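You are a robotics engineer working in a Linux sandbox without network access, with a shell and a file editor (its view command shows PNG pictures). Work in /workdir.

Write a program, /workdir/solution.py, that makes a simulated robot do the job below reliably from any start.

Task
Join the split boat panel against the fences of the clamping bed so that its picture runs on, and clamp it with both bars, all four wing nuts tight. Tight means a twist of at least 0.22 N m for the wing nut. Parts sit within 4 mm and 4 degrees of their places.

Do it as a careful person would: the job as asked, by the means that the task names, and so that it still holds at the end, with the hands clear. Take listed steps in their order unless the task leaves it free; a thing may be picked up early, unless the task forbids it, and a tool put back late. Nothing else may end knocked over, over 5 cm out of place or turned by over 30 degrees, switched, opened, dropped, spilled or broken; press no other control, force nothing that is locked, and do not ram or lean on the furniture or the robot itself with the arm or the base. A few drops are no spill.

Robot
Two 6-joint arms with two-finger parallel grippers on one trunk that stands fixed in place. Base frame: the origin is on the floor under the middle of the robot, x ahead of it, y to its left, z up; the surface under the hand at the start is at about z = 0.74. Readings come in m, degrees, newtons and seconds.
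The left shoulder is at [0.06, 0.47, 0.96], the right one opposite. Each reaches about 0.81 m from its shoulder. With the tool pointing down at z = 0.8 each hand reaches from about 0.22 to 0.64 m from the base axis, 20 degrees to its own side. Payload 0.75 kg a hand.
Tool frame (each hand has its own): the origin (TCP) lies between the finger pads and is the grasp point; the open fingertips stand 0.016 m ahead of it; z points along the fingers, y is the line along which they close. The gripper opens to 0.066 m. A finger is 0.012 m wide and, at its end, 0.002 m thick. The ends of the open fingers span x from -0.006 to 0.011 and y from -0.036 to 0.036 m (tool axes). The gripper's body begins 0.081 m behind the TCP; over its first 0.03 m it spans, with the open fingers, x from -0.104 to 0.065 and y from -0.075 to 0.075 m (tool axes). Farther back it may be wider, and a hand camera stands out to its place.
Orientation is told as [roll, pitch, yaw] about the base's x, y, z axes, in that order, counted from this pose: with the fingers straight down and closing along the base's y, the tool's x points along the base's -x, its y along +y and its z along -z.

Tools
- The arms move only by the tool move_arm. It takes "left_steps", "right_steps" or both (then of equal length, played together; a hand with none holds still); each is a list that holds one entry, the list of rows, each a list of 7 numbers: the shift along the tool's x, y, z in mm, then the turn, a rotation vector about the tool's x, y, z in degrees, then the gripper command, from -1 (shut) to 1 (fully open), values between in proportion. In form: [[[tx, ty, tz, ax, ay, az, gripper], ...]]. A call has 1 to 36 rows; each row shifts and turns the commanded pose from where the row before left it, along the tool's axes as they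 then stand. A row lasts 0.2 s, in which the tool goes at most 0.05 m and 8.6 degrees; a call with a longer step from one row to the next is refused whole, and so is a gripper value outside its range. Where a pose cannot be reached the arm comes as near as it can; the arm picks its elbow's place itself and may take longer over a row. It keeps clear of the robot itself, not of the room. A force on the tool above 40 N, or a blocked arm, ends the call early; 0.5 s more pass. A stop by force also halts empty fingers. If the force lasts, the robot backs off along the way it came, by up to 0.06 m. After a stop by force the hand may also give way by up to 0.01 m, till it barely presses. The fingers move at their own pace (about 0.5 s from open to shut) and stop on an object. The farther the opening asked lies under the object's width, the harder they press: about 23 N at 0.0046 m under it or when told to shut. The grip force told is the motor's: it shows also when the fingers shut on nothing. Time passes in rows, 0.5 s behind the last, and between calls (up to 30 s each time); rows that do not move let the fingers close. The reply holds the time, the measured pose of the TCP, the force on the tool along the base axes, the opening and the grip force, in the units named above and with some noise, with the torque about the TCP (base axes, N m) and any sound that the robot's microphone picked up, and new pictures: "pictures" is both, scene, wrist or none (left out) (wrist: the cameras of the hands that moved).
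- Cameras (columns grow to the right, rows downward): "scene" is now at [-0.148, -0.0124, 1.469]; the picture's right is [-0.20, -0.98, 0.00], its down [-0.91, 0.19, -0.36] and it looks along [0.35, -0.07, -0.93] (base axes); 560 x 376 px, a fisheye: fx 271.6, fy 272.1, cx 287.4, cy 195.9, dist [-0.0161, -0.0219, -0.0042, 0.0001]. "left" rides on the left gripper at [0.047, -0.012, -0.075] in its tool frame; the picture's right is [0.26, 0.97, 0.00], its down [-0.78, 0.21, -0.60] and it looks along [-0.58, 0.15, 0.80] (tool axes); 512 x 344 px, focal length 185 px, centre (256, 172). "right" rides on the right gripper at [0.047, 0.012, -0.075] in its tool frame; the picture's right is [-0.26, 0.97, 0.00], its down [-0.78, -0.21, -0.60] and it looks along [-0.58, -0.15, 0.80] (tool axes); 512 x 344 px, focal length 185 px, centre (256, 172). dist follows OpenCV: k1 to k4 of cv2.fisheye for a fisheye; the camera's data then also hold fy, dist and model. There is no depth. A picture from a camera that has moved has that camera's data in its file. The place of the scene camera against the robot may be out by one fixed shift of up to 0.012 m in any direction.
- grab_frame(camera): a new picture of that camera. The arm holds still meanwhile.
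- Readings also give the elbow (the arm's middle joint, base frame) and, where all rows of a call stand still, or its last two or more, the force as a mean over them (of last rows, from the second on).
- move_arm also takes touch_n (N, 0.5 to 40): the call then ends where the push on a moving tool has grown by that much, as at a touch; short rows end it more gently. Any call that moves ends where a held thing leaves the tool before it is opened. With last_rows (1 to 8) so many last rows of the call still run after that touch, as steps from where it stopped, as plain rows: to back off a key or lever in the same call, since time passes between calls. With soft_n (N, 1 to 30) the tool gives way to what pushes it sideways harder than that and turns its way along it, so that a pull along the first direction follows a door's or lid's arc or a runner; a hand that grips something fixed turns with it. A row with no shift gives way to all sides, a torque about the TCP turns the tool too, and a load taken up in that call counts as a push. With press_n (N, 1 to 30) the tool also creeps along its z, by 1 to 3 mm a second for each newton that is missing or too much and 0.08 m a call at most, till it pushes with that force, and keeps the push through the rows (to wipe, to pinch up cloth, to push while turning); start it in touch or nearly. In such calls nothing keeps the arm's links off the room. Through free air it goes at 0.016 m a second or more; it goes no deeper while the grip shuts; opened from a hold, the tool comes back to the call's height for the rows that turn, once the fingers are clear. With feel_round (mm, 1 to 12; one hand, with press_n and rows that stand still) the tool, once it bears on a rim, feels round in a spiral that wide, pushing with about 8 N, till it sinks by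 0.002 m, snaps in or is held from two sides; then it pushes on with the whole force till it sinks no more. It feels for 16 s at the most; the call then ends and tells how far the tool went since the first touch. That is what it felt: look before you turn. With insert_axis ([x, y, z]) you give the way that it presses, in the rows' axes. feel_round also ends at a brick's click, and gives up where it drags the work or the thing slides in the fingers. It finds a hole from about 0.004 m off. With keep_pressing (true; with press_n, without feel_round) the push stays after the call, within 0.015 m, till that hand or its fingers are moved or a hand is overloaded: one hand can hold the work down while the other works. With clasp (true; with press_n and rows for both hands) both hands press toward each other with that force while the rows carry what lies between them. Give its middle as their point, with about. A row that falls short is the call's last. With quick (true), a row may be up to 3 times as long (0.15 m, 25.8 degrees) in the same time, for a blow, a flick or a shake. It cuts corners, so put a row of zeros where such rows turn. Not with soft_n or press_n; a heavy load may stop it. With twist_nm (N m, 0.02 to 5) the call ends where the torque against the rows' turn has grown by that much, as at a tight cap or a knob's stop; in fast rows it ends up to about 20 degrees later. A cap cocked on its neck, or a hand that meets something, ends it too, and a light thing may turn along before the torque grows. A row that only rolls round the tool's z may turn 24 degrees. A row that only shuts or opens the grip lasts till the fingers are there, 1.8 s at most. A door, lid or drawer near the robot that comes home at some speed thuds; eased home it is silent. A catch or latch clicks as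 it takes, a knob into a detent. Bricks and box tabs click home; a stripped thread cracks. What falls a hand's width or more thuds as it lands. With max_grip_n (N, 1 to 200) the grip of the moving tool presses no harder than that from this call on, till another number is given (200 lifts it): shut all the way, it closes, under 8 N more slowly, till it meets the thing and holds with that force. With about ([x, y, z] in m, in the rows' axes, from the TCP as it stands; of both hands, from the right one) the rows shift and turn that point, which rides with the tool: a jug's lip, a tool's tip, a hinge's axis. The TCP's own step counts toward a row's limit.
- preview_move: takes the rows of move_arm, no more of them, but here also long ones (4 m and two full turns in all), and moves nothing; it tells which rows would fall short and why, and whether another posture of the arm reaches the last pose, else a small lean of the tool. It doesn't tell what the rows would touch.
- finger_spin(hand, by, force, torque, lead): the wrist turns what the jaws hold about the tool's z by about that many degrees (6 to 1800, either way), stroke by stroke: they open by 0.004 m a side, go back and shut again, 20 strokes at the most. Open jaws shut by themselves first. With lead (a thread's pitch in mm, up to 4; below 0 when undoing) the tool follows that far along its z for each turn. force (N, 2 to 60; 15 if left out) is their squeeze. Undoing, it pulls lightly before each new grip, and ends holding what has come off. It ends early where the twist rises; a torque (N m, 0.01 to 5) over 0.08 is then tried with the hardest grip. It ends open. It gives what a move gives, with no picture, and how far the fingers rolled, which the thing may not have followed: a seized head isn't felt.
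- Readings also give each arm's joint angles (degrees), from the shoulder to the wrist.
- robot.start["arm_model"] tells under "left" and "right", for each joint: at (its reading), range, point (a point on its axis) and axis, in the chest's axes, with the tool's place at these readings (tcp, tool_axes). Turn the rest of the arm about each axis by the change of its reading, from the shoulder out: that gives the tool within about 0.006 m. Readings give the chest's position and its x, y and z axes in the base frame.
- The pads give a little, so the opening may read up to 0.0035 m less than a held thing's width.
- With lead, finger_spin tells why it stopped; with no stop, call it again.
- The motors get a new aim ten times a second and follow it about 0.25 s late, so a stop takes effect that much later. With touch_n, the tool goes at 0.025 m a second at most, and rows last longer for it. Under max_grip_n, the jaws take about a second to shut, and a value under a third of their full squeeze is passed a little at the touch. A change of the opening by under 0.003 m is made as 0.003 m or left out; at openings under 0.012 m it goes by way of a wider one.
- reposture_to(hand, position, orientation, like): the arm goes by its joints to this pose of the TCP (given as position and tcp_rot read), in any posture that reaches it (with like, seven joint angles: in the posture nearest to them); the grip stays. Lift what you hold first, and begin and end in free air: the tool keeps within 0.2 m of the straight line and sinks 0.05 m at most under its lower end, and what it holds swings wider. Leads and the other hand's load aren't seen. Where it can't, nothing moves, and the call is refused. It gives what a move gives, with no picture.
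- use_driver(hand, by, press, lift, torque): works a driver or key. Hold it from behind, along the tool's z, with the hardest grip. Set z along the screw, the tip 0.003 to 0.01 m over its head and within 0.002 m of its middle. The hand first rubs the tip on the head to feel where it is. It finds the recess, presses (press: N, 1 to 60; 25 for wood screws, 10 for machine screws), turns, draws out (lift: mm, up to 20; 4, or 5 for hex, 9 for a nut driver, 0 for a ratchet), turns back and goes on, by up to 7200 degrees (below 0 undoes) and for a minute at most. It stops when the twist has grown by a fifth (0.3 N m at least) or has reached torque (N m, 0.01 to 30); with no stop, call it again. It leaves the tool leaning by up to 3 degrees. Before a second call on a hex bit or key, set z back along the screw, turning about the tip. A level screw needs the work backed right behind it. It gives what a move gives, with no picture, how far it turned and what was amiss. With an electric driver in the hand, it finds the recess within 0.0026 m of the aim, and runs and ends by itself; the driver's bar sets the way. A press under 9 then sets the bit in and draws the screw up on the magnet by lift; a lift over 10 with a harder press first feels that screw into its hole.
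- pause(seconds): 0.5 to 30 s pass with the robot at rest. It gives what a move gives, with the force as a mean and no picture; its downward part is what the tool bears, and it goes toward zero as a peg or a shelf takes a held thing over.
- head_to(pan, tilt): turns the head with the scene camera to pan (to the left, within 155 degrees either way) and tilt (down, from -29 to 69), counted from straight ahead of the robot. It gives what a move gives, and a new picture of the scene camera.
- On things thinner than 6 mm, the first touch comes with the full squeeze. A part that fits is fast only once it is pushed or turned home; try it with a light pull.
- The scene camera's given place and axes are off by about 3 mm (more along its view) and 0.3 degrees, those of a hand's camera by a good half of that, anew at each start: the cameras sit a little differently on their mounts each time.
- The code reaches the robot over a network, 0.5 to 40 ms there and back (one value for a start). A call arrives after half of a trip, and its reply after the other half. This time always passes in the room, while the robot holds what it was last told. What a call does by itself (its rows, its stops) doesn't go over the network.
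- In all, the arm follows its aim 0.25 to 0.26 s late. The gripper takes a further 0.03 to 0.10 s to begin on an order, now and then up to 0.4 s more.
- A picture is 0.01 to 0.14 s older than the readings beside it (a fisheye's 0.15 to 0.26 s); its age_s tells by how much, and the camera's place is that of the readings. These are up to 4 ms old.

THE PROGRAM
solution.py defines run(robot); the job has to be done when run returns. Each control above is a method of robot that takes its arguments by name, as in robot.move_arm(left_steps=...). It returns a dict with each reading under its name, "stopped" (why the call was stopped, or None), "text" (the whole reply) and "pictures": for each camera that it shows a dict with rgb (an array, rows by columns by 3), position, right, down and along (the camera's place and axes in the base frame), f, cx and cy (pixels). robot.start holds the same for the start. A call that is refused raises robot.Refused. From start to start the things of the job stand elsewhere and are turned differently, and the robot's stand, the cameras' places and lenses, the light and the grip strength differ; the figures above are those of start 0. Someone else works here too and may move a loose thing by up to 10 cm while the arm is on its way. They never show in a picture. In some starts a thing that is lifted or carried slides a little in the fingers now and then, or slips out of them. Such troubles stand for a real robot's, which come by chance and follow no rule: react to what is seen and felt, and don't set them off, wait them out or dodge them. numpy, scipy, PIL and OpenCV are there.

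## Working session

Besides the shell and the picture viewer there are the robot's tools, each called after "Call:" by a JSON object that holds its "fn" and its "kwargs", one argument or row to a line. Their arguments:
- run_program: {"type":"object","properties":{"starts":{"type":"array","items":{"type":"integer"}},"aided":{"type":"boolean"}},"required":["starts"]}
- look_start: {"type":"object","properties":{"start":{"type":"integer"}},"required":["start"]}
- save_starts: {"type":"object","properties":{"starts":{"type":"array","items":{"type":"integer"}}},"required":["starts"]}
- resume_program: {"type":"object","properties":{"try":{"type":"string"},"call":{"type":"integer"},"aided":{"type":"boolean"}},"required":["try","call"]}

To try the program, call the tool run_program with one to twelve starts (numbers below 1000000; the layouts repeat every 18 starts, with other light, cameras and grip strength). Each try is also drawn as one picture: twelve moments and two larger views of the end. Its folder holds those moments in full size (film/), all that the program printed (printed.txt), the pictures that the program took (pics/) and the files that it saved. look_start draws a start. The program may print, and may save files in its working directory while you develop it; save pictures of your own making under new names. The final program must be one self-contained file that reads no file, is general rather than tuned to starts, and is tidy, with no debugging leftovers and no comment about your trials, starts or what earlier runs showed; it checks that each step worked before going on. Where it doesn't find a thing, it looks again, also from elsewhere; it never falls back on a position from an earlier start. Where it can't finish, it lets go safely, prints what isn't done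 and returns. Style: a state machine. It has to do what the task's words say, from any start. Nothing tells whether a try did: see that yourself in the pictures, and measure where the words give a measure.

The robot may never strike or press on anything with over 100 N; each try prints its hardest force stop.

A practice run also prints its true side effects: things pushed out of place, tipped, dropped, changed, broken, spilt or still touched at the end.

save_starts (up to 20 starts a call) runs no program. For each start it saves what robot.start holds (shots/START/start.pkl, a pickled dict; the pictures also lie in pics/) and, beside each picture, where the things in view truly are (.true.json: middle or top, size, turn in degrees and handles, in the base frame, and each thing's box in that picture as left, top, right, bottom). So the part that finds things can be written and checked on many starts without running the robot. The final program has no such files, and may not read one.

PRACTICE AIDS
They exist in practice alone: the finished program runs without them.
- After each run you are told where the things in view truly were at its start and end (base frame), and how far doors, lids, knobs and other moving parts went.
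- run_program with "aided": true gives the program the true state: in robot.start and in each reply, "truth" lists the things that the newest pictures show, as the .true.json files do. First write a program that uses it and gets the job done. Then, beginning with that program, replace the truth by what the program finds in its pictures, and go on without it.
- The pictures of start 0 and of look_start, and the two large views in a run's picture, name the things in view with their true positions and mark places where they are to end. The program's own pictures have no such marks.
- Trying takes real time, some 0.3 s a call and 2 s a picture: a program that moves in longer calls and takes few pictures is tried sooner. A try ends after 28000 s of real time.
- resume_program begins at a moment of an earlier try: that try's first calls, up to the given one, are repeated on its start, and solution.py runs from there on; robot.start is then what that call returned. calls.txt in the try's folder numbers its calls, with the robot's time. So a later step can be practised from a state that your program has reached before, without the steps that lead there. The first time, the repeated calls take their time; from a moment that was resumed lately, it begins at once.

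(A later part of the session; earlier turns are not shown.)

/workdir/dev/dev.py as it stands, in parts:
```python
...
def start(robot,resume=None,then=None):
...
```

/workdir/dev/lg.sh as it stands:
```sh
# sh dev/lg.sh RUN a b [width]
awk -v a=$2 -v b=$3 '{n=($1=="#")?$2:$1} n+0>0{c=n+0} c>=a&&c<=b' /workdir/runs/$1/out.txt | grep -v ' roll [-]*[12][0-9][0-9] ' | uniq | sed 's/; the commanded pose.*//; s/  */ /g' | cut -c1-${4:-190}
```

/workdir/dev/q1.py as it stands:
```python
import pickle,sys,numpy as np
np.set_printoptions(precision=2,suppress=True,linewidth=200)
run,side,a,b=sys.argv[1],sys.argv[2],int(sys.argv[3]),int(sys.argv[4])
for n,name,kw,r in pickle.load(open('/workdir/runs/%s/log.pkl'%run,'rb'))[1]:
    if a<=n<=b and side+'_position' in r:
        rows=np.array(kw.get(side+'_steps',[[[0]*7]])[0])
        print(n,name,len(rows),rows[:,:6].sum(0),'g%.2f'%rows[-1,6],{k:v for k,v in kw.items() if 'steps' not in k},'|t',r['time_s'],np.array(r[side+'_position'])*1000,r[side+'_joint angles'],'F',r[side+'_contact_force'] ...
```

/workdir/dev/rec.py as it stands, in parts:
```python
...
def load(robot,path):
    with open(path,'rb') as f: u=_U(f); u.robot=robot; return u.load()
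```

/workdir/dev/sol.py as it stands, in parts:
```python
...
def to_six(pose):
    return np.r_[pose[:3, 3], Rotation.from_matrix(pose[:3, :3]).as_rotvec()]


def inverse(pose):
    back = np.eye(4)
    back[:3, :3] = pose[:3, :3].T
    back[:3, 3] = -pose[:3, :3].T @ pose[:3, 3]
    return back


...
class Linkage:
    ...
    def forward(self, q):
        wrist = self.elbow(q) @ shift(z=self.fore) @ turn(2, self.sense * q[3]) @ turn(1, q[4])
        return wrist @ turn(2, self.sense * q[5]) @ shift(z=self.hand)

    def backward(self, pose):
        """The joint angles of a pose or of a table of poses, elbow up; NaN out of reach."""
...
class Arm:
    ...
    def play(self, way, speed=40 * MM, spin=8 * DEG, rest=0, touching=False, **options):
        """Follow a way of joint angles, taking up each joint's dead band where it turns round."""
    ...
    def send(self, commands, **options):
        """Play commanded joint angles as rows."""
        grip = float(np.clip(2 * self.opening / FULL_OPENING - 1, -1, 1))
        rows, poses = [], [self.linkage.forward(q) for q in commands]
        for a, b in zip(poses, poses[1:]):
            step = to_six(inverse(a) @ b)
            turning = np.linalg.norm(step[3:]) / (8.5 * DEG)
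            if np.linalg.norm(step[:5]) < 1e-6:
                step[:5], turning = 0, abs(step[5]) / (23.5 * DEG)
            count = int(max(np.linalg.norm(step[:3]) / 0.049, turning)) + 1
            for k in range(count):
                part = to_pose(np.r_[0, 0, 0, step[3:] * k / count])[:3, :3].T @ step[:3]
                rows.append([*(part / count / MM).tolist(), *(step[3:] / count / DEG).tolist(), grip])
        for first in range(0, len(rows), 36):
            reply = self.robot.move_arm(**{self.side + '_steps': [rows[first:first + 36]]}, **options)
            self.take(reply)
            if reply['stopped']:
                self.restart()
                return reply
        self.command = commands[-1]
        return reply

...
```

View /workdir/v/a.png

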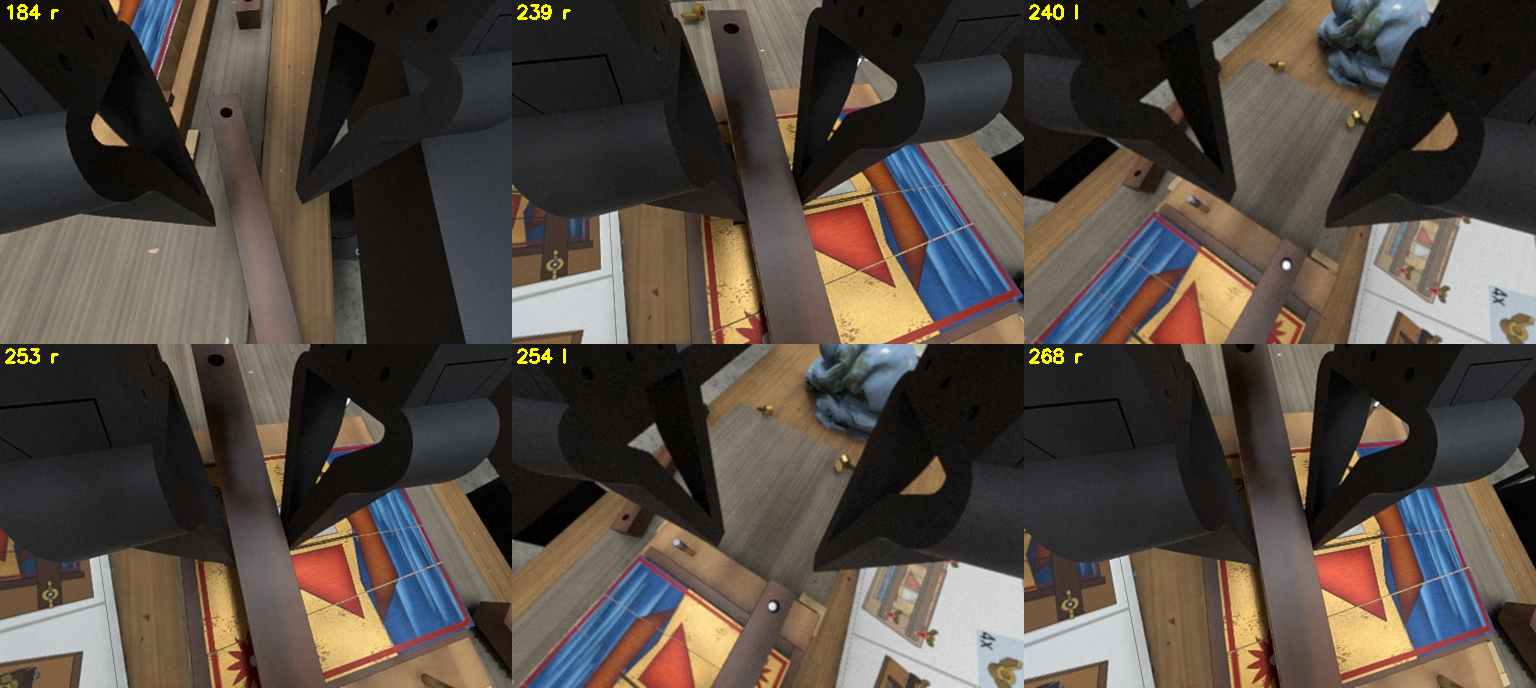

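```bash
cd /workdir; for x in "55 112 117" "57 658 665" "57 744 751" "59 168 176" "61 1082 1089" "63 262 268" "68 68 74" "68 262 273" "69 262 285"; do set -- $x; echo "=== $1"; sh dev/lg.sh 031_start$1 $2 $3 170; done
```

```text
=== 55
 112 222 settle [-1.43 1.46 1.4 ] 0.4
 113 223 settle [0.3 0.2 0.32] 0.3
 # 116 stopped in row 4 (right hand): the held thing left the tool
Trouble: the right arm was held up on its way.
 116 227 recover s0.63 n228
=== 57
 658 1096 register [-1.02 -0.08 -0.69 -0.01 0.34 -0.06] s0.66 n238
 658 1096 wings (-54.9,114.2,64.4|179.7/0.8) s0.93 lean 0 left TRUE (-55,115,72|180/0) (-56,-115,72|-127/0) (-69,384,9|-100/90) (-133,-392,9|23/90)
 661 1101 settle [-0.54 -0.48 -0.86] 0.2
Trouble: the left hand is held up.
 664 1104 recover s0.93 n95
=== 57
 749 1251 identify win(-134.2,-381.3,8.4|-156.5/83.7)
 749 1251 plan wing nut (-134.2,-381.3,8.4|-156.5/83.7) 10.3 r w42 23>35 (-150.0,-330.0,3.8|90.0/24.0) ; r w18 0>0 (55.0,-115.0,69.0|60.0/0.0)
Trouble: the right arm was held up on its way.
 750 1253 recover s0.83 n209
Trouble: the right arm was held up on its way.
 751 1254 recover s0.83 n209
Trouble: the right arm was held up on its way.
=== 59
 171 300 register [ 1.25 0.01 0.33 -0.01 -0.05 -0.06] s0.63 n132
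 171 300 grip change [-0.04 0.21 0.73 -0.67 -1.14 0.59] s0.57 n233 w 40.0 (-6.7,-88.1,70.2|-0.9/1.1) TRUE (-7,-86,71|-91/2)
Trouble: the right hand is held up.
 174 304 recover s0.57 n233
Trouble: the right arm was held up on its way.
 175 312 recover s0.57 n233
 176 313 dip from [ -25.09 -241.44 12.4 ] asked 18.1 got [ -23.32 -241.69 11.9 ] F [18.7 0.6 -1.5] w 39.8
 176 313 let go (-48.6,-226.6,11.6|148.2/5.0)
=== 61
1082 1683 settle [0.54 1.66 4. ] 0.4
 # 1085 stopped in row 17 (right hand): the torque grew by the amount asked
Trouble: the right hand is held up.
1088 1691 recover s0.48 n59
=== 63
 262 450 settle [0.1 2.42 0.85] 0.2
 264 452 settle [-0.99 -2.94 -1.53] 0.5
 # 267 stopped in row 5 (right hand): the held thing left the tool
Trouble: the right arm was held up on its way.
 267 456 recover s0.74 n229
=== 68
 68 144 register [ 0.11 0.07 -0.86 -0.22 0.11 0.04] s0.74 n252
 68 144 grip change [-3.95 -0.34 1.2 -0.22 -1.72 -0.47] s0.68 n271 w 40.8 (-3.4,32.5,57.1|-0.5/1.0) TRUE (-3,29,58|-91/1)
 71 147 settle [-0.95 -0.32 -2.45] 0.3
Trouble: the right hand is held up.
 73 149 recover s0.68 n271
=== 68
 266 492 identify cla(-210.2,219.5,1.4|90.6/88.8)
 270 499 identify cla(-210.4,218.6,0.6|90.6/89.4)
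 270 499 plan clamping bar (-210.4,218.6,0.6|90.6/89.4) 12.2 l w20 0>53 (-150.0,-25.0,15.7|-90.0/144.0) ; r w26 10>10 (-55.0,0.0,79.0|90.0/0.0)
Trouble: the left arm was held up on its way.
 271 507 recover s0.46 n97
Trouble: the left arm was held up on its way.
 273 511 recover s0.46 n97
Trouble: the left arm was held up on its way.
=== 69
 263 459 identify win(-147.7,329.5,9.9|-1.5/90.6)
 263 459 plan wing nut (-147.7,329.5,9.9|-1.5/90.6) 11.0 l w42 21>46 (-150.0,195.0,3.8|120.0/24.0) ; r w18 10>10 (-55.0,115.0,69.0|135.0/0.0)
 263 459 plan wing nut (5.8,406.2,7.2|-170.8/135.8) inf 
 263 459 plan wing nut (-147.7,329.5,9.9|-1.5/90.6) 11.0 l w42 21>46 (-150.0,195.0,3.8|120.0/24.0) ; r w18 10>10 (-55.0,115.0,69.0|135.0/0.0)
 265 464 track wing nut (-148.8,328.9,9.5|1.5/91.4) s0.86 n108 TRUE (1,414,-4|-169/118) (-151,317,9|-1/90) (-62,-391,9|-179/90)
 266 466 settle [-0.6 0.37 0.82] 0.6
 267 467 settle [ 0.18 -0.47 -1.33] 0.3
 271 477 register [ 0.87 0.32 2.34 -0.44 -0.2 0. ] s0.59 n286
 271 477 grip change [ 0.32 -0. 0.38 0.7 1.02 -0.73] s0.83 n114 w 41.0 (-146.4,196.5,34.6|121.7/22.6) TRUE (1,414,-4|-169/118) (-143,198,46|124/24) (-62,-391,9|-179/90)
Trouble: the left hand is held up.
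 274 479 recover s0.83 n114
Trouble: the left hand is held up.
 279 489 recover s0.83 n114
 281 491 dip from [ 44.23 75.08 377.33] asked 61.3 got [ 45.43 74.02 378.35] F [ 1.5 -2.4 -1.8] w 41.0
 281 491 let go (51.9,60.7,389.2|-135.6/124.0)
 # 282 None ['heard: thud']
Trouble: the left arm was held up on its way.
 284 497 recover s0.83 n114
Trouble: the left arm was held up on its way.
 285 499 recover s0.83 n114
Trouble: the left arm was held up on its way.
```

```bash
cd /workdir/dev; sed -i "s/,'M',r\[side+'_moment'\]//; s/r\[side+'_finger_force'\],r.get('stopped')/(r.get('stopped') or '')[:40]/" q1.py; q(){ echo "== $1"; python3 q1.py 031_start$1 $2 $3 $4 | sed 's/move_arm//; s/  */ /g; s/ 0.0,//' | cut -c1-210; }; q 57 left 661 664;  q 57 right 748 752; q 59 right 172 175; q 61 right 1085 1088; q 68 right 70 73; q 68 left 270 273; q 69 left 270 279; python3 - <<'EOF'
import pickle,glob
s=pickle.load(open(sorted(glob.glob('/workdir/shots/*/start.pkl'))[0],'rb')); print(s['arm_model']['left']['range'],s['arm_model']['right']['range'])
EOF
```

```text
== 57
661 2 [-0.47 1.97 -2.37 0.03 0.2 -0.5 ] g-0.15 {} |t 1100.8 [467.9 67.9 869.6] [44.0, 51.7, 44.0, 1.8, 83.7, 42.6] F [5.6, -5.7, -4.3] w 0.0282 
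662 4 [ 1.37 3.98 51.98 -1.41 1.07 -0.18] g-0.15 {} |t 1102.1 [469.8 68.2 845.1] [43.9, 52.4, 47.5, 1.7, 78.9, 42.4] F [2.3, -3.0, 3.6] w 0.0282 
663 2 [ 3.01 -1.46 6.54 -0.16 0.64 -0.15] g-0.15 {} |t 1103.0 [468.3 69.1 836.6] [43.9, 53.1, 47.7, 1.7, 78.7, 43.0] F [-4.6, 4.6, 2.7] w 0.0282 
664 2 [ -3.86 -4.65 -25.28 1.76 -1.77 0.42] g-0.15 {} |t 1103.9 [470.5 65.8 844.8] [43.9, 53.0, 46.3, 1.9, 79.4, 42.7] F [-6.8, 5.9, -3.6] w 0.0282 
== 57
748 29 [ -5.11 34.23 -14.16 2.8 28.13 -207. ] g0.27 {} |t 1251.0 [ 282. -427.3 829.3] [33.2, -4.5, 152.6, -46.4, 36.6, -124.6] F [7.2, 4.3, -4.7] w 0.0422 
750 15 [-26.77 -10.11 32.89 50.08 -38.45 75.87] g0.88 {} |t 1253.1 [ 272.2 -433.7 820.6] [28.3, -4.2, 152.7, -37.4, 34.4, -130.2] F [-7.0, -2.6, 2.6] w 0.0621 
751 13 [ 180.61 -267.3 2.62 30.27 24.15 -20.54] g0.88 {} |t 1254.1 [ 272.1 -433.8 820.2] [28.3, -4.1, 152.7, -37.4, 34.4, -129.9] F [-7.4, -4.4, 3.1] w 0.0621 
752 4 [ 20.88 -44.7 -34.44 6.55 7.27 -4.11] g0.88 {} |t 1255.5 [ 274.9 -382. 838.7] [37.1, -8.3, 150.7, -32.2, 34.0, -132.0] F [1.6, 0.4, -6.6] w 0.0621 
== 59
172 4 [-11.48 -2.31 24.99 -0.55 0.62 -1.46] g-1.00 {} |t 301.4 [ 493.1 -244.3 817.4] [34.8, 27.0, 108.0, -45.2, 26.0, -113.7] F [-4.3, -4.3, 17.4] w 0.04 
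173 3 [-11.74 0.56 10.74 -0.56 -1.61 1.36] g-1.00 {} |t 302.6 [ 496.1 -244.2 816.1] [34.7, 27.5, 107.6, -45.9, 25.8, -112.3] F [-4.6, -7.3, 26.8] w 0.04 
174 3 [-13.54 1.87 8.06 -0.93 -1.92 0.37] g-1.00 {} |t 303.7 [ 496.1 -244.4 816.2] [34.7, 27.4, 107.6, -45.5, 25.9, -112.7] F [-3.3, -8.7, 35.5] w 0.04 
175 33 [ 81.79 18.04 16.44 -64.43 8.91 200.2 ] g-1.00 {} |t 311.8 [ 509.5 -390.8 778.1] [2.3, 61.2, 52.7, 18.2, 102.1, 25.6] F [-20.5, -1.3, 13.4] w 0.0398 
== 61
1085 28 [ 0. 0. 0. 0. 0. 221.24] g-0.15 {'twist_nm': 0.22} |t 1688.3 [ 578.3 -115. 848. ] [34.1, 56.1, 40.8, 0.9, 69.2, 8.4] F [1.4, 0.0, -0.2] w 0.0277 stopped in row 17 (right hand): the torq
1086 2 [ 2.29 6.95 -2.59 -0.07 -0.85 -0.01] g-0.15 {} |t 1689.3 [ 578. -114.9 846.6] [34.2, 55.1, 43.2, 0.6, 66.9, 8.4] F [24.4, 13.2, 2.1] w 0.0281 
1087 2 [16.26 3.62 25.93 0.18 3.25 0.31] g-0.15 {} |t 1690.2 [ 577.7 -114.6 846.2] [34.5, 55.0, 43.4, 0.0, 66.8, 9.0] F [7.6, -1.4, 5.8] w 0.0284 
1088 2 [ 4.92 4.61 4.78 -0.55 1.03 0.11] g-0.15 {} |t 1691.1 [ 577.5 -114.4 846. ] [34.5, 55.0, 43.4, 0.1, 66.7, 9.0] F [8.1, -2.2, 11.4] w 0.0288 
== 68
70 2 [ 9.17 -3.67 -18.35 1.47 1.35 0.42] g-1.00 {} |t 146.5 [497. -11.1 800.6] [50.8, 60.2, 43.2, -16.0, 62.4, -124.3] F [15.6, 19.4, -4.4] w 0.0408 
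71 2 [ 4.39 -3.54 -7.4 0.66 0.33 0.7 ] g-1.00 {} |t 147.4 [496.7 -9.9 803.5] [50.9, 60.0, 43.0, -15.9, 62.7, -123.8] F [-2.5, -4.7, -7.5] w 0.0408 
72 2 [-13.74 9.64 29.45 -1.78 -1.23 -0.74] g-1.00 {} |t 148.3 [496.8 -10.6 794.7] [50.8, 60.1, 44.7, -16.2, 60.6, -123.1] F [8.5, 12.1, 1.6] w 0.0408 
73 2 [ 3.33 -2.96 -4.5 0.27 0. -0.26] g-1.00 {} |t 149.2 [498.8 -8. 804.9] [50.8, 60.3, 42.3, -15.9, 62.6, -124.2] F [-15.7, -19.2, 0.0] w 0.0408 
== 68
271 19 [ 21.03 30.33 67.7 17.28 -42.47 -119.34] g0.21 {} |t 507.1 [287.8 199.5 790.1] [49.6, 22.6, 116.0, 0.8, 45.7, -40.5] F [-7.3, 8.3, 2.3] w 0.0395 
272 3 [ 5.96 10.54 -49.25 -2.04 -0.56 -1.24] g0.21 {} |t 508.2 [296.5 208.2 826.1] [48.1, 17.5, 115.1, -0.4, 51.7, -39.5] F [-2.2, 1.9, -7.2] w 0.0395 
273 10 [ 295.56 164.35 -133.91 2.67 3.82 -53.2 ] g0.21 {} |t 510.8 [328.9 511.5 982.6] [-5.9, -9.9, 116.4, -4.0, 80.1, -39.7] F [3.8, 0.0, -3.1] w 0.0395 
== 69
270 33 [-29.6 -31.83 -34.22 -16.96 -22.25 230.63] g-1.00 {} |t 476.7 [327. 69.2 802.4] [72.1, 48.0, 76.6, -42.0, 77.4, -56.2] F [-1.0, 11.6, 2.0] w 0.041 
272 3 [-16.49 -2.62 13.63 -0.85 -1.39 1.2 ] g-1.00 {} |t 477.5 [328. 67.6 799.3] [72.1, 48.2, 76.7, -42.3, 76.6, -56.2] F [3.4, -2.9, 3.8] w 0.041 
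273 3 [-12.3 -2.47 9.29 -0.54 -1.24 0.67] g-1.00 {} |t 478.2 [328.1 67.2 798.9] [72.1, 48.2, 76.7, -42.4, 76.4, -56.2] F [2.9, -2.7, 4.5] w 0.041 
274 3 [-11.7 -3.38 9.16 -0.39 -1.18 0.63] g-1.00 {} |t 478.9 [328.1 67.2 798.9] [72.1, 48.2, 76.7, -42.4, 76.4, -56.2] F [3.2, -3.2, 4.1] w 0.041 
275 19 [ 51.97 -0.67 -13.68 6.42 -47.43 -101.05] g-1.00 {} |t 479.9 [328.1 67.2 798.9] [72.1, 48.2, 76.7, -42.4, 76.4, -56.2] F [4.8, -5.2, 2.2] w 0.041 
276 25 [-232.41 125.28 -111.27 9.05 -54.21 -106.88] g-1.00 {} |t 485.5 [ 402.8 -126.9 909.4] [66.0, 55.7, 37.1, -25.0, 56.2, 24.2] F [-4.5, 11.4, -2.1] w 0.041 
277 23 [-311.37 396.77 -172.38 -35.02 -44.2 38.58] g-1.00 {} |t 487.6 [ 495.1 -76.9 1122.4] [57.6, 50.5, 15.2, -25.0, 61.6, 3.1] F [-5.0, 7.1, -1.8] w 0.041 
278 36 [-310.18 500.86 -8.82 -13.24 -45.32 83.67] g-1.00 {} |t 488.5 [ 518.6 -60. 1129.5] [54.3, 51.2, 12.5, -21.1, 61.6, -3.0] F [-0.8, 0.6, -0.3] w 0.041 
279 1 [0. 0. 0. 0. 0. 0.] g-1.00 {} |t 489.2 [ 518.5 -60. 1129.5] [54.3, 51.2, 12.5, -21.1, 61.6, -3.1] F [-1.0, 1.8, -1.5] w 0.041 
[[-175.0, 175.0], [-104.0, 70.0], [0.0, 0.0], [2.0, 178.0], [-175.0, 175.0], [-105.0, 126.0], [-175.0, 175.0]] [[-175.0, 175.0], [-104.0, 70.0], [0.0, 0.0], [2.0, 178.0], [-175.0, 175.0], [-105.0, 126.0], [-175.0, 175.0]]
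```

```bash
cd /workdir; cat > solution.py <<'EOF'
import sys; sys.path.insert(0,'/workdir/dev')
import dev
from dev import *
def run(robot):
    sys.stdout=open('out.txt','w',buffering=1)
    arm=Arm(robot,'left')
    def prev(q):
        step=to_six(inverse(arm.linkage.forward(arm.command))@arm.linkage.forward(q))
        return robot.preview_move(left_steps=[[[*(step[:3]/MM).tolist(),*(step[3:]/DEG).tolist(),1]]])
    q=np.array([72.1,50,76.7,-42.4,76.4,-56.2])*DEG
    r=prev(q); print({k:v for k,v in r.items() if k!='pictures'})
    print(prev(np.array([72.1,40,76.7,-42.4,76.4,-56.2])*DEG)['text'])
    print(prev(np.array([28.3,-4.2,156,-37,34,-130])*DEG)['text'])
    arm.opening=0
    arm.play([np.array([72.1,35,76.7,-42.4,76.4,-56.2])*DEG])
    r=arm.play([q]); print(r['text'],r['stopped'],list(r))
    print(prev(arm.command)['text'])
    r=arm.send([arm.command]*3); print(r['text'])
    r=arm.send([arm.command,arm.command-np.eye(6)[1]*2*DEG]); print(r['text'])
    r=arm.send([arm.command,arm.command-np.eye(6)[1]*5*DEG]); print(r['text'])
EOF
```

```text
(no output)
```

Call:
{"fn": "run_program", "kwargs": {
  "starts": [69],
  "aided": true
}}

```text
start 69: the program ran to its end; ended at 8 s after 9 calls; force stops 0; side effects: none; picture: runs/032_start69/film.png
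truly, at the start (base frame, m): sun piece middle [0.585, -0.505, 0.762], turned 4.0 degrees; red sail piece middle [0.478, 0.066, 0.762], turned -90.0 degrees; white sail piece middle [0.421, -0.395, 0.762], turned 23.0 degrees; sprig piece middle [0.576, 0.172, 0.762], turned -108.0 degrees; clamping bar middle [0.319, 0.087, 0.762], turned 91.0 degrees; clamping bar middle [0.318, -0.305, 0.762], turned -90.0 degrees; wing nut middle [0.475, 0.27, 0.75], turned -169.0 degrees; wing nut middle [0.532, -0.367, 0.761], turned 41.0 degrees; wing nut middle [0.401, 0.218, 0.761], turned -31.0 degrees; wing nut middle [0.412, -0.535, 0.761], turned -179.0 degrees; clamping bed middle [0.473, -0.145, 0.786], turned -90.0 degrees; clamp work board middle [0.443, -0.145, 0.749], turned -90.0 degrees; clamp leaflet middle [0.742, -0.125, 0.873], turned -82.0 degrees
truly, at the end (base frame, m): sun piece middle [0.585, -0.505, 0.762], turned 4.0 degrees; red sail piece middle [0.478, 0.066, 0.762], turned -90.0 degrees; white sail piece middle [0.421, -0.395, 0.762], turned 23.0 degrees; sprig piece middle [0.576, 0.172, 0.762], turned -108.0 degrees; clamping bar middle [0.319, 0.087, 0.762], turned 91.0 degrees; clamping bar middle [0.318, -0.305, 0.762], turned -90.0 degrees; wing nut middle [0.475, 0.27, 0.75], turned -169.0 degrees; wing nut middle [0.532, -0.367, 0.761], turned 41.0 degrees; wing nut middle [0.401, 0.218, 0.761], turned -31.0 degrees; wing nut middle [0.412, -0.535, 0.761], turned -179.0 degrees; clamp work board middle [0.443, -0.145, 0.749], turned -90.0 degrees; clamping bed middle [0.473, -0.145, 0.786], turned -90.0 degrees; blue work t-shirt middle [0.482, 0.402, 0.784], its own corners (two of the hem, then the upper outer ends) [[0.576,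 0.41, 0.744], [0.472, 0.383, 0.742], [0.563, 0.531, 0.752], [0.551, 0.343, 0.741]], the middle of its top edge [0.372, 0.434, 0.744], 12% lying open; clamp leaflet middle [0.742, -0.125, 0.873], turned -82.0 degrees
```

```bash
cd /workdir; cat runs/032_start69/out.txt | grep -v '^right\|^chest\|^head' | cut -c1-900
```

```text
{'stopped': None, 'text': 'every row is in reach', 'every row is in reach': '', 'truth': [{'name': 'sun piece', 'centre': [0.585, -0.505, 0.762], 'size': [0.048, 0.19, 0.02], 'yaw': 4.0, 'tilt': 0, 'foot_top_z': [0.752, 0.772]}, {'name': 'red sail piece', 'centre': [0.478, 0.066, 0.762], 'size': [0.055, 0.19, 0.02], 'yaw': -90.0, 'tilt': 0, 'foot_top_z': [0.752, 0.772]}, {'name': 'white sail piece', 'centre': [0.421, -0.395, 0.762], 'size': [0.05, 0.19, 0.02], 'yaw': 23.0, 'tilt': 0, 'foot_top_z': [0.752, 0.772]}, {'name': 'sprig piece', 'centre': [0.576, 0.172, 0.762], 'size': [0.047, 0.19, 0.02], 'yaw': -108.0, 'tilt': 0, 'foot_top_z': [0.752, 0.772]}, {'name': 'clamping bar', 'centre': [0.319, 0.087, 0.762], 'size': [0.266, 0.026, 0.02], 'yaw': 91.0, 'tilt': 0, 'foot_top_z': [0.752, 0.772]}, {'name': 'clamping bar', 'centre': [0.318, -0.305, 0.762], 'size': [0.266, 0.026, 0.02], 'yaw'
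every row is in reach
left hand would fall short: row 1 (row 1: joint 6 at its end (1 is at the shoulder); short by 0.154 m and 56.0 degrees; no clear posture reaches the last pose from here; it does with the tool turned by [-9.0, 12.0, 2.0] degrees about the base axes)
time_s: 5.7
left_position: [0.3289, 0.0721, 0.7852]
left_tcp_rot: [-5.3, 44.4, -149.9]
left_contact_force: [-0.4, 3.8, 3.5]
left_moment: [0.15, 0.17, 0.39]
left_width: 0.0
left_finger_force: 17.3
left_joint angles: [72.0, 50.1, 0.0, 76.7, -43.0, 76.3, -56.3]
left_elbow: [0.1429, 0.2149, 1.107]
left joints allow a turn about the tool's z of: [0.0, -230.0]
every row is in reach
time_s: 6.6
left_position: [0.3287, 0.0729, 0.7834]
left_tcp_rot: [-5.6, 44.5, -150.1]
left_contact_force: [-0.8, 3.9, 3.9]
left_mean force: [-0.66, 4.2, 4.46]
left_moment: [0.22, 0.06, 0.25]
left_width: 0.0
left_finger_force: 17.0
left_joint angles: [72.0, 50.3, 0.0, 76.7, -43.1, 76.3, -56.3]
left_elbow: [0.143, 0.2139, 1.106]
left joints allow a turn about the tool's z of: [0.0, -230.0]
time_s: 7.3
left_position: [0.3285, 0.073, 0.7838]
left_tcp_rot: [-5.7, 44.5, -150.2]
left_contact_force: [0.4, 4.0, -4.0]
left_moment: [-0.27, -0.09, -0.03]
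left_width: 0.0
left_finger_force: 17.4
left_joint angles: [72.0, 50.3, 0.0, 76.7, -43.0, 76.4, -56.4]
left_elbow: [0.143, 0.2139, 1.106]
left joints allow a turn about the tool's z of: [0.0, -230.0]
time_s: 8.1
left_position: [0.3297, 0.0599, 0.8207]
left_tcp_rot: [0.1, 43.3, -146.5]
left_contact_force: [0.3, -1.3, -4.5]
left_moment: [-0.21, 0.05, -0.1]
left_width: 0.0
left_finger_force: 16.9
left_joint angles: [72.3, 45.7, 0.0, 76.7, -42.8, 76.5, -56.7]
left_elbow: [0.138, 0.226, 1.1271]
left joints allow a turn about the tool's z of: [110.0, -230.0]
```

```bash
cd /workdir; cat > solution.py <<'EOF'
import sys; sys.path.insert(0,'/workdir/dev')
import dev
from dev import *
def run(robot):
    sys.stdout=open('out.txt','w',buffering=1)
    arms=dict(l=Arm(robot,'left'),r=Arm(robot,'right'))
    for a in arms.values():
        a.play([a.linkage.backward(aim(a.linkage.shoulder + (0.3, 0, 0.05), 0, 0))],rest=1)
    def prev(arm,qs,g):
        P=[arm.linkage.forward(q) for q in qs]
        rows=[[*(s[:3]/MM).tolist(),*(s[3:]/DEG).tolist(),g] for s in (to_six(inverse(a)@b) for a,b in zip(P,P[1:]))]
        return robot.preview_move(**{arm.side+'_steps':[rows]})['text']
    for s,w,q in (('l',.041,(72.1,54,76.7,-42.4,76.4,-56.2)),('l',.04,(49.6,28,116,0.8,45.7,-40.5)),('r',.046,(72.9,65,45.7,1.8,54.4,139.5)),('r',.062,(28.3,-2,153,-37.4,34.4,-130.2))):
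        arm=arms[s]; q=np.array(q)*DEG; up=q-np.eye(6)[1]*15*DEG
        qs=[*np.linspace(arm.command,up,16),*np.linspace(up,q,16)[1:]]
        for g in (-1,2*w/.066-1): print(s,g,prev(arm,qs,g))
    arm=arms['l']; arm.opening=.041; q=np.array((72.1,52,76.7,-42.4,76.4,-56.2))*DEG
    for k in range(2):
        arm.play([q-np.eye(6)[1]*15*DEG]); r=arm.play([q]); print(r['text'],r['stopped'],[k for k in r if k!='truth'])
        r=arm.send([arm.command]*3); print(r['text'])
        r=arm.send([arm.command,arm.command-np.eye(6)[1]*5*DEG]); print(r['text'])
        arm.play([q-np.eye(6)[1]*15*DEG]); q=np.array((49.6,26,116,0.8,45.7,-40.5))*DEG
EOF
```

```text
(no output)
```

Call:
{"fn": "run_program", "kwargs": {
  "starts": [69],
  "aided": true
}}

```text
start 69: the program ran to its end; ended at 20 s after 20 calls; force stops 1, the hardest at 49 N; side effects: none; picture: runs/033_start69/film.png
truly, at the start (base frame, m): sun piece middle [0.585, -0.505, 0.762], turned 4.0 degrees; red sail piece middle [0.478, 0.066, 0.762], turned -90.0 degrees; white sail piece middle [0.421, -0.395, 0.762], turned 23.0 degrees; sprig piece middle [0.576, 0.172, 0.762], turned -108.0 degrees; clamping bar middle [0.319, 0.087, 0.762], turned 91.0 degrees; clamping bar middle [0.318, -0.305, 0.762], turned -90.0 degrees; wing nut middle [0.475, 0.27, 0.75], turned -169.0 degrees; wing nut middle [0.532, -0.367, 0.761], turned 41.0 degrees; wing nut middle [0.401, 0.218, 0.761], turned -31.0 degrees; wing nut middle [0.412, -0.535, 0.761], turned -179.0 degrees; clamping bed middle [0.473, -0.145, 0.786], turned -90.0 degrees; clamp work board middle [0.443, -0.145, 0.749], turned -90.0 degrees; clamp leaflet middle [0.742, -0.125, 0.873], turned -82.0 degrees
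truly, at the end (base frame, m): sun piece middle [0.585, -0.505, 0.762], turned 4.0 degrees; red sail piece middle [0.478, 0.066, 0.762], turned -90.0 degrees; white sail piece middle [0.421, -0.395, 0.762], turned 23.0 degrees; sprig piece middle [0.576, 0.172, 0.762], turned -108.0 degrees; clamping bar middle [0.319, 0.087, 0.762], turned 91.0 degrees; clamping bar middle [0.318, -0.305, 0.762], turned -90.0 degrees; wing nut middle [0.532, -0.367, 0.761], turned 41.0 degrees; wing nut middle [0.401, 0.218, 0.761], turned -31.0 degrees; wing nut middle [0.412, -0.535, 0.761], turned -179.0 degrees; blue work t-shirt middle [0.482, 0.402, 0.784], its own corners (two of the hem, then the upper outer ends) [[0.576, 0.41, 0.744], [0.472, 0.383, 0.742], [0.563, 0.531, 0.752], [0.551, 0.343, 0.741]], the middle of its top edge [0.372, 0.434, 0.744], 12% lying open; clamp work board middle [0.444, -0.145, 0.749], turned -90.0 degrees; clamping bed middle [0.473, -0.145, 0.786], turned -90.0 degrees
```

```bash
cd /workdir; cat runs/033_start69/out.txt | grep -v '^right_\|^chest\|^head\|_moment\|_width\|_finger\|_elbow\|_tcp_rot\|mean force' | cut -c1-700
```

```text
l -1 every row is in reach
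l 0.24242424242424243 every row is in reach
l -1 every row is in reach
l 0.21212121212121215 every row is in reach
r -1 right hand would fall short: row 27, 28, 29, 30 (row 27: the arm would meet the robot's body; short by 0.009 m and 1.0 degrees; no clear posture reaches the last pose from here; it does with the tool turned by [28.0, 11.0, 5.0] degrees about the base axes)
r 0.3939393939393938 right hand would fall short: row 27, 28, 29, 30 (row 27: the arm would meet the robot's body; short by 0.009 m and 1.0 degrees; no clear posture reaches the last pose from here; it does with the tool turned by [28.0, 11.0, 5.0] degrees about the base axes)
r -1 right hand would fall short: row 28, 29, 30 (row 28: the arm would meet the robot's body; short by 0.007 m and 2.0 degrees; no clear posture reaches the last pose from here; it does with the tool turned by [-12.0, 8.0, -5.0] degrees about the base axes)
r 0.8787878787878787 right hand would fall short: row 28, 29, 30 (row 28: the arm would meet the robot's body; short by 0.007 m and 2.0 degrees; no clear posture reaches the last pose from here; it does with the tool turned by [-12.0, 8.0, -5.0] degrees about the base axes)
time_s: 11.0
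left_position: [0.3293, 0.0737, 0.7768]
left_contact_force: [-3.1, 11.3, 10.3]
left_joint angles: [71.9, 51.6, 0.0, 75.9, -43.1, 76.8, -56.9]
left joints allow a turn about the tool's z of: [0.0, -230.0]
time_s: 11.9
left_position: [0.3295, 0.0737, 0.7768]
left_contact_force: [-3.2, 11.8, 10.0]
left_joint angles: [71.9, 51.6, 0.0, 75.9, -43.2, 76.8, -56.9]
left joints allow a turn about the tool's z of: [0.0, -230.0]
time_s: 12.6
left_position: [0.3294, 0.068, 0.7912]
left_contact_force: [0.6, 0.4, -5.1]
left_joint angles: [71.9, 49.9, 0.0, 75.6, -42.6, 77.0, -56.9]
left joints allow a turn about the tool's z of: [10.0, -230.0]
time_s: 17.5
left_position: [0.287, 0.201, 0.7885]
left_contact_force: [0.2, -1.9, 2.6]
left_joint angles: [49.6, 23.0, 0.0, 115.7, 0.5, 46.6, -40.1]
left joints allow a turn about the tool's z of: [130.0, -210.0]
stops so far: 1, the hardest at 49 N
time_s: 18.5
left_position: [0.287, 0.201, 0.7885]
left_contact_force: [1.3, -1.1, 3.3]
left_joint angles: [49.6, 23.0, 0.0, 115.7, 0.5, 46.6, -40.1]
left joints allow a turn about the tool's z of: [130.0, -210.0]
stops so far: 1, the hardest at 49 N
time_s: 19.2
left_position: [0.2942, 0.1925, 0.8134]
left_contact_force: [6.9, -7.6, -3.5]
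left_joint angles: [49.6, 19.0, 0.0, 115.7, 0.5, 46.5, -40.2]
left joints allow a turn about the tool's z of: [130.0, -210.0]
stops so far: 1, the hardest at 49 N
```

```bash
cd /workdir; grep -n '\[.stopped\|stopped' runs/033_start69/out.txt | cut -c1-700; cat runs/033_start69/calls.txt | tail -12; sed -n '/time_s: 17.5/,/time_s: 18.5/p' runs/033_start69/out.txt | cut -c1-300 | grep -v '^right_\|^chest'
```

```text
29:head pan, tilt: [-26.1, 49.5] None ['stopped', 'text', 'time_s', 'left_position', 'left_tcp_rot', 'left_contact_force', 'left_moment', 'left_width', 'left_finger_force', 'left_joint angles', 'left_elbow', 'right_position', 'right_tcp_rot', 'right_contact_force', 'right_moment', 'right_width', 'right_finger_force', 'right_joint angles', 'right_elbow', "left joints allow a turn about the tool's z of", 'chest position', 'chest axes', 'head pan, tilt', 'pictures']
96:stopped in row 3 (left hand): the force on the tool passed its limit at 49 N (the readings are from after the stop); the commanded pose is now the measured one stopped in row 3 (left hand): the force on the tool passed its limit at 49 N (the readings are from after the stop); the commanded pose is now the measured one ['stopped', 'text', 'time_s', 'left_position', 'left_tcp_rot', 'left_contact_force', 'left_moment', 'left_width', 'left_finger_force', 'left_joint angles', 'left_elbow', 'right_position', 'right_tcp_rot', 'right_contact_force', 'right_moment', 'right_width', 'right_finger_force', 'right_joint angles', 'right_elbow', "left joints allow a turn about the tool's z of", 'chest po
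9 5.3 s preview_move
10 5.3 s preview_move
11 9.7 s move_arm
12 11.0 s move_arm
13 11.9 s move_arm
14 12.6 s move_arm
15 13.7 s move_arm
16 16.1 s move_arm
17 17.5 s move_arm
18 18.5 s move_arm
19 19.2 s move_arm
20 20.1 s move_arm
time_s: 17.5
left_position: [0.287, 0.201, 0.7885]
left_tcp_rot: [-3.7, 3.8, -89.4]
left_contact_force: [0.2, -1.9, 2.6]
left_moment: [0.13, 0.01, -0.04]
left_width: 0.0405
left_finger_force: 0.1
left_joint angles: [49.6, 23.0, 0.0, 115.7, 0.5, 46.6, -40.1]
left_elbow: [0.1721, 0.3389, 1.213]
left joints allow a turn about the tool's z of: [130.0, -210.0]
head pan, tilt: [-26.1, 49.5]
stops so far: 1, the hardest at 49 N
stopped in row 3 (left hand): the force on the tool passed its limit at 49 N (the readings are from after the stop); the commanded pose is now the measured one stopped in row 3 (left hand): the force on the tool passed its limit at 49 N (the readings are from after the stop); the commanded pose is n
time_s: 18.5
```

```bash
cd /workdir/dev; cat > q5.py <<'EOF'
import pickle,glob,sys
for d in sorted(glob.glob('/workdir/runs/%s_*'%sys.argv[1])):
    k0=0
    for n,name,kw,r in pickle.load(open(d+'/log.pkl','rb'))[1]:
        odd={k:v for k,v in r.items() if ('short' in k or 'short' in str(v)[:300]) and k!='truth'}
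        if odd and k0<5: k0+=1; s=[k for k in kw if 'steps' in k][0]; print(d[-2:],n,len(kw[s][0]),r[s[:-5]+'joint angles'],r[s[:-5]+'position'],str(odd)[:230])
EOF
python3 q5.py 031
```

```text
57 748 29 [33.2, -4.5, 0.0, 152.6, -46.4, 36.6, -124.6] [0.282, -0.4273, 0.8293] {'right hand out of reach, approached as far as the arm can': "row 21 (row 21: the arm would meet the robot's body; short by 0.001 m and 6.0 degrees)"}
57 750 15 [28.3, -4.2, 0.0, 152.7, -37.4, 34.4, -130.2] [0.2722, -0.4337, 0.8206] {'right hand out of reach, approached as far as the arm can': "row 2 (row 2: the arm would meet the robot's body; short by 0.008 m and 6.0 degrees)"}
57 751 13 [28.3, -4.1, 0.0, 152.7, -37.4, 34.4, -129.9] [0.2721, -0.4338, 0.8202] {'right hand out of reach, approached as far as the arm can': "row 1 (row 1: the arm would meet the robot's body; short by 0.038 m and 6.0 degrees)"}
57 757 8 [46.3, 5.7, 0.0, 150.4, -48.8, 40.0, -57.0] [0.2646, -0.3954, 0.8039] {'right hand out of reach, approached as far as the arm can': "row 4 (row 4: the arm would meet the robot's body; short by 0.007 m and 7.0 degrees)"}
58 186 3 [72.9, 60.8, 0.0, 45.8, 1.8, 54.4, 139.5] [0.2441, 0.1467, 0.78] {'right hand out of reach, approached as far as the arm can': "row 2 (row 2: the arm would meet the robot's body; short by 0.005 m and 0.0 degrees)"}
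58 187 2 [72.9, 60.9, 0.0, 45.7, 1.8, 54.4, 139.5] [0.2441, 0.1468, 0.7799] {'right hand out of reach, approached as far as the arm can': "row 1 (row 1: the arm would meet the robot's body; short by 0.009 m and 1.0 degrees)"}
58 660 3 [73.5, 59.1, 0.0, 48.9, 0.1, 53.0, 141.2] [0.2411, 0.142, 0.781] {'right hand out of reach, approached as far as the arm can': "row 2 (row 2: the arm would meet the robot's body; short by 0.009 m and 0.0 degrees)"}
58 661 2 [73.5, 59.1, 0.0, 48.9, 0.1, 53.0, 141.2] [0.2411, 0.142, 0.781] {'right hand out of reach, approached as far as the arm can': "row 1 (row 1: the arm would meet the robot's body; short by 0.011 m and 0.0 degrees)"}
68 269 11 [84.4, 12.7, 0.0, 130.7, -52.9, 51.8, -89.1] [0.214, 0.1828, 0.8428] {'left hand out of reach, approached as far as the arm can': "row 8 (row 8: the arm would meet the robot's body; short by 0.007 m and 7.0 degrees)"}
69 272 3 [72.1, 48.2, 0.0, 76.7, -42.3, 76.6, -56.2] [0.328, 0.0676, 0.7993] {'left hand out of reach, approached as far as the arm can': "row 1 (row 1: the arm would meet the robot's body; short by 0.005 m and 0.0 degrees)"}
69 273 3 [72.1, 48.2, 0.0, 76.7, -42.4, 76.4, -56.2] [0.3281, 0.0672, 0.7989] {'left hand out of reach, approached as far as the arm can': "row 1 (row 1: the arm would meet the robot's body; short by 0.006 m and 1.0 degrees)"}
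69 274 3 [72.1, 48.2, 0.0, 76.7, -42.4, 76.4, -56.2] [0.3281, 0.0672, 0.7989] {'left hand out of reach, approached as far as the arm can': "row 1 (row 1: the arm would meet the robot's body; short by 0.008 m and 1.0 degrees)"}
69 275 19 [72.1, 48.2, 0.0, 76.7, -42.4, 76.4, -56.2] [0.3281, 0.0672, 0.7989] {'left hand out of reach, approached as far as the arm can': "row 1 (row 1: the arm would meet the robot's body; short by 0.025 m and 2.0 degrees)"}
69 277 23 [57.6, 50.5, 0.0, 15.2, -25.0, 61.6, 3.1] [0.4951, -0.0769, 1.1224] {'left hand out of reach, approached as far as the arm can': 'row 8 (row 8: the arm is stretched; short by 0.009 m and 1.0 degrees)'}
```

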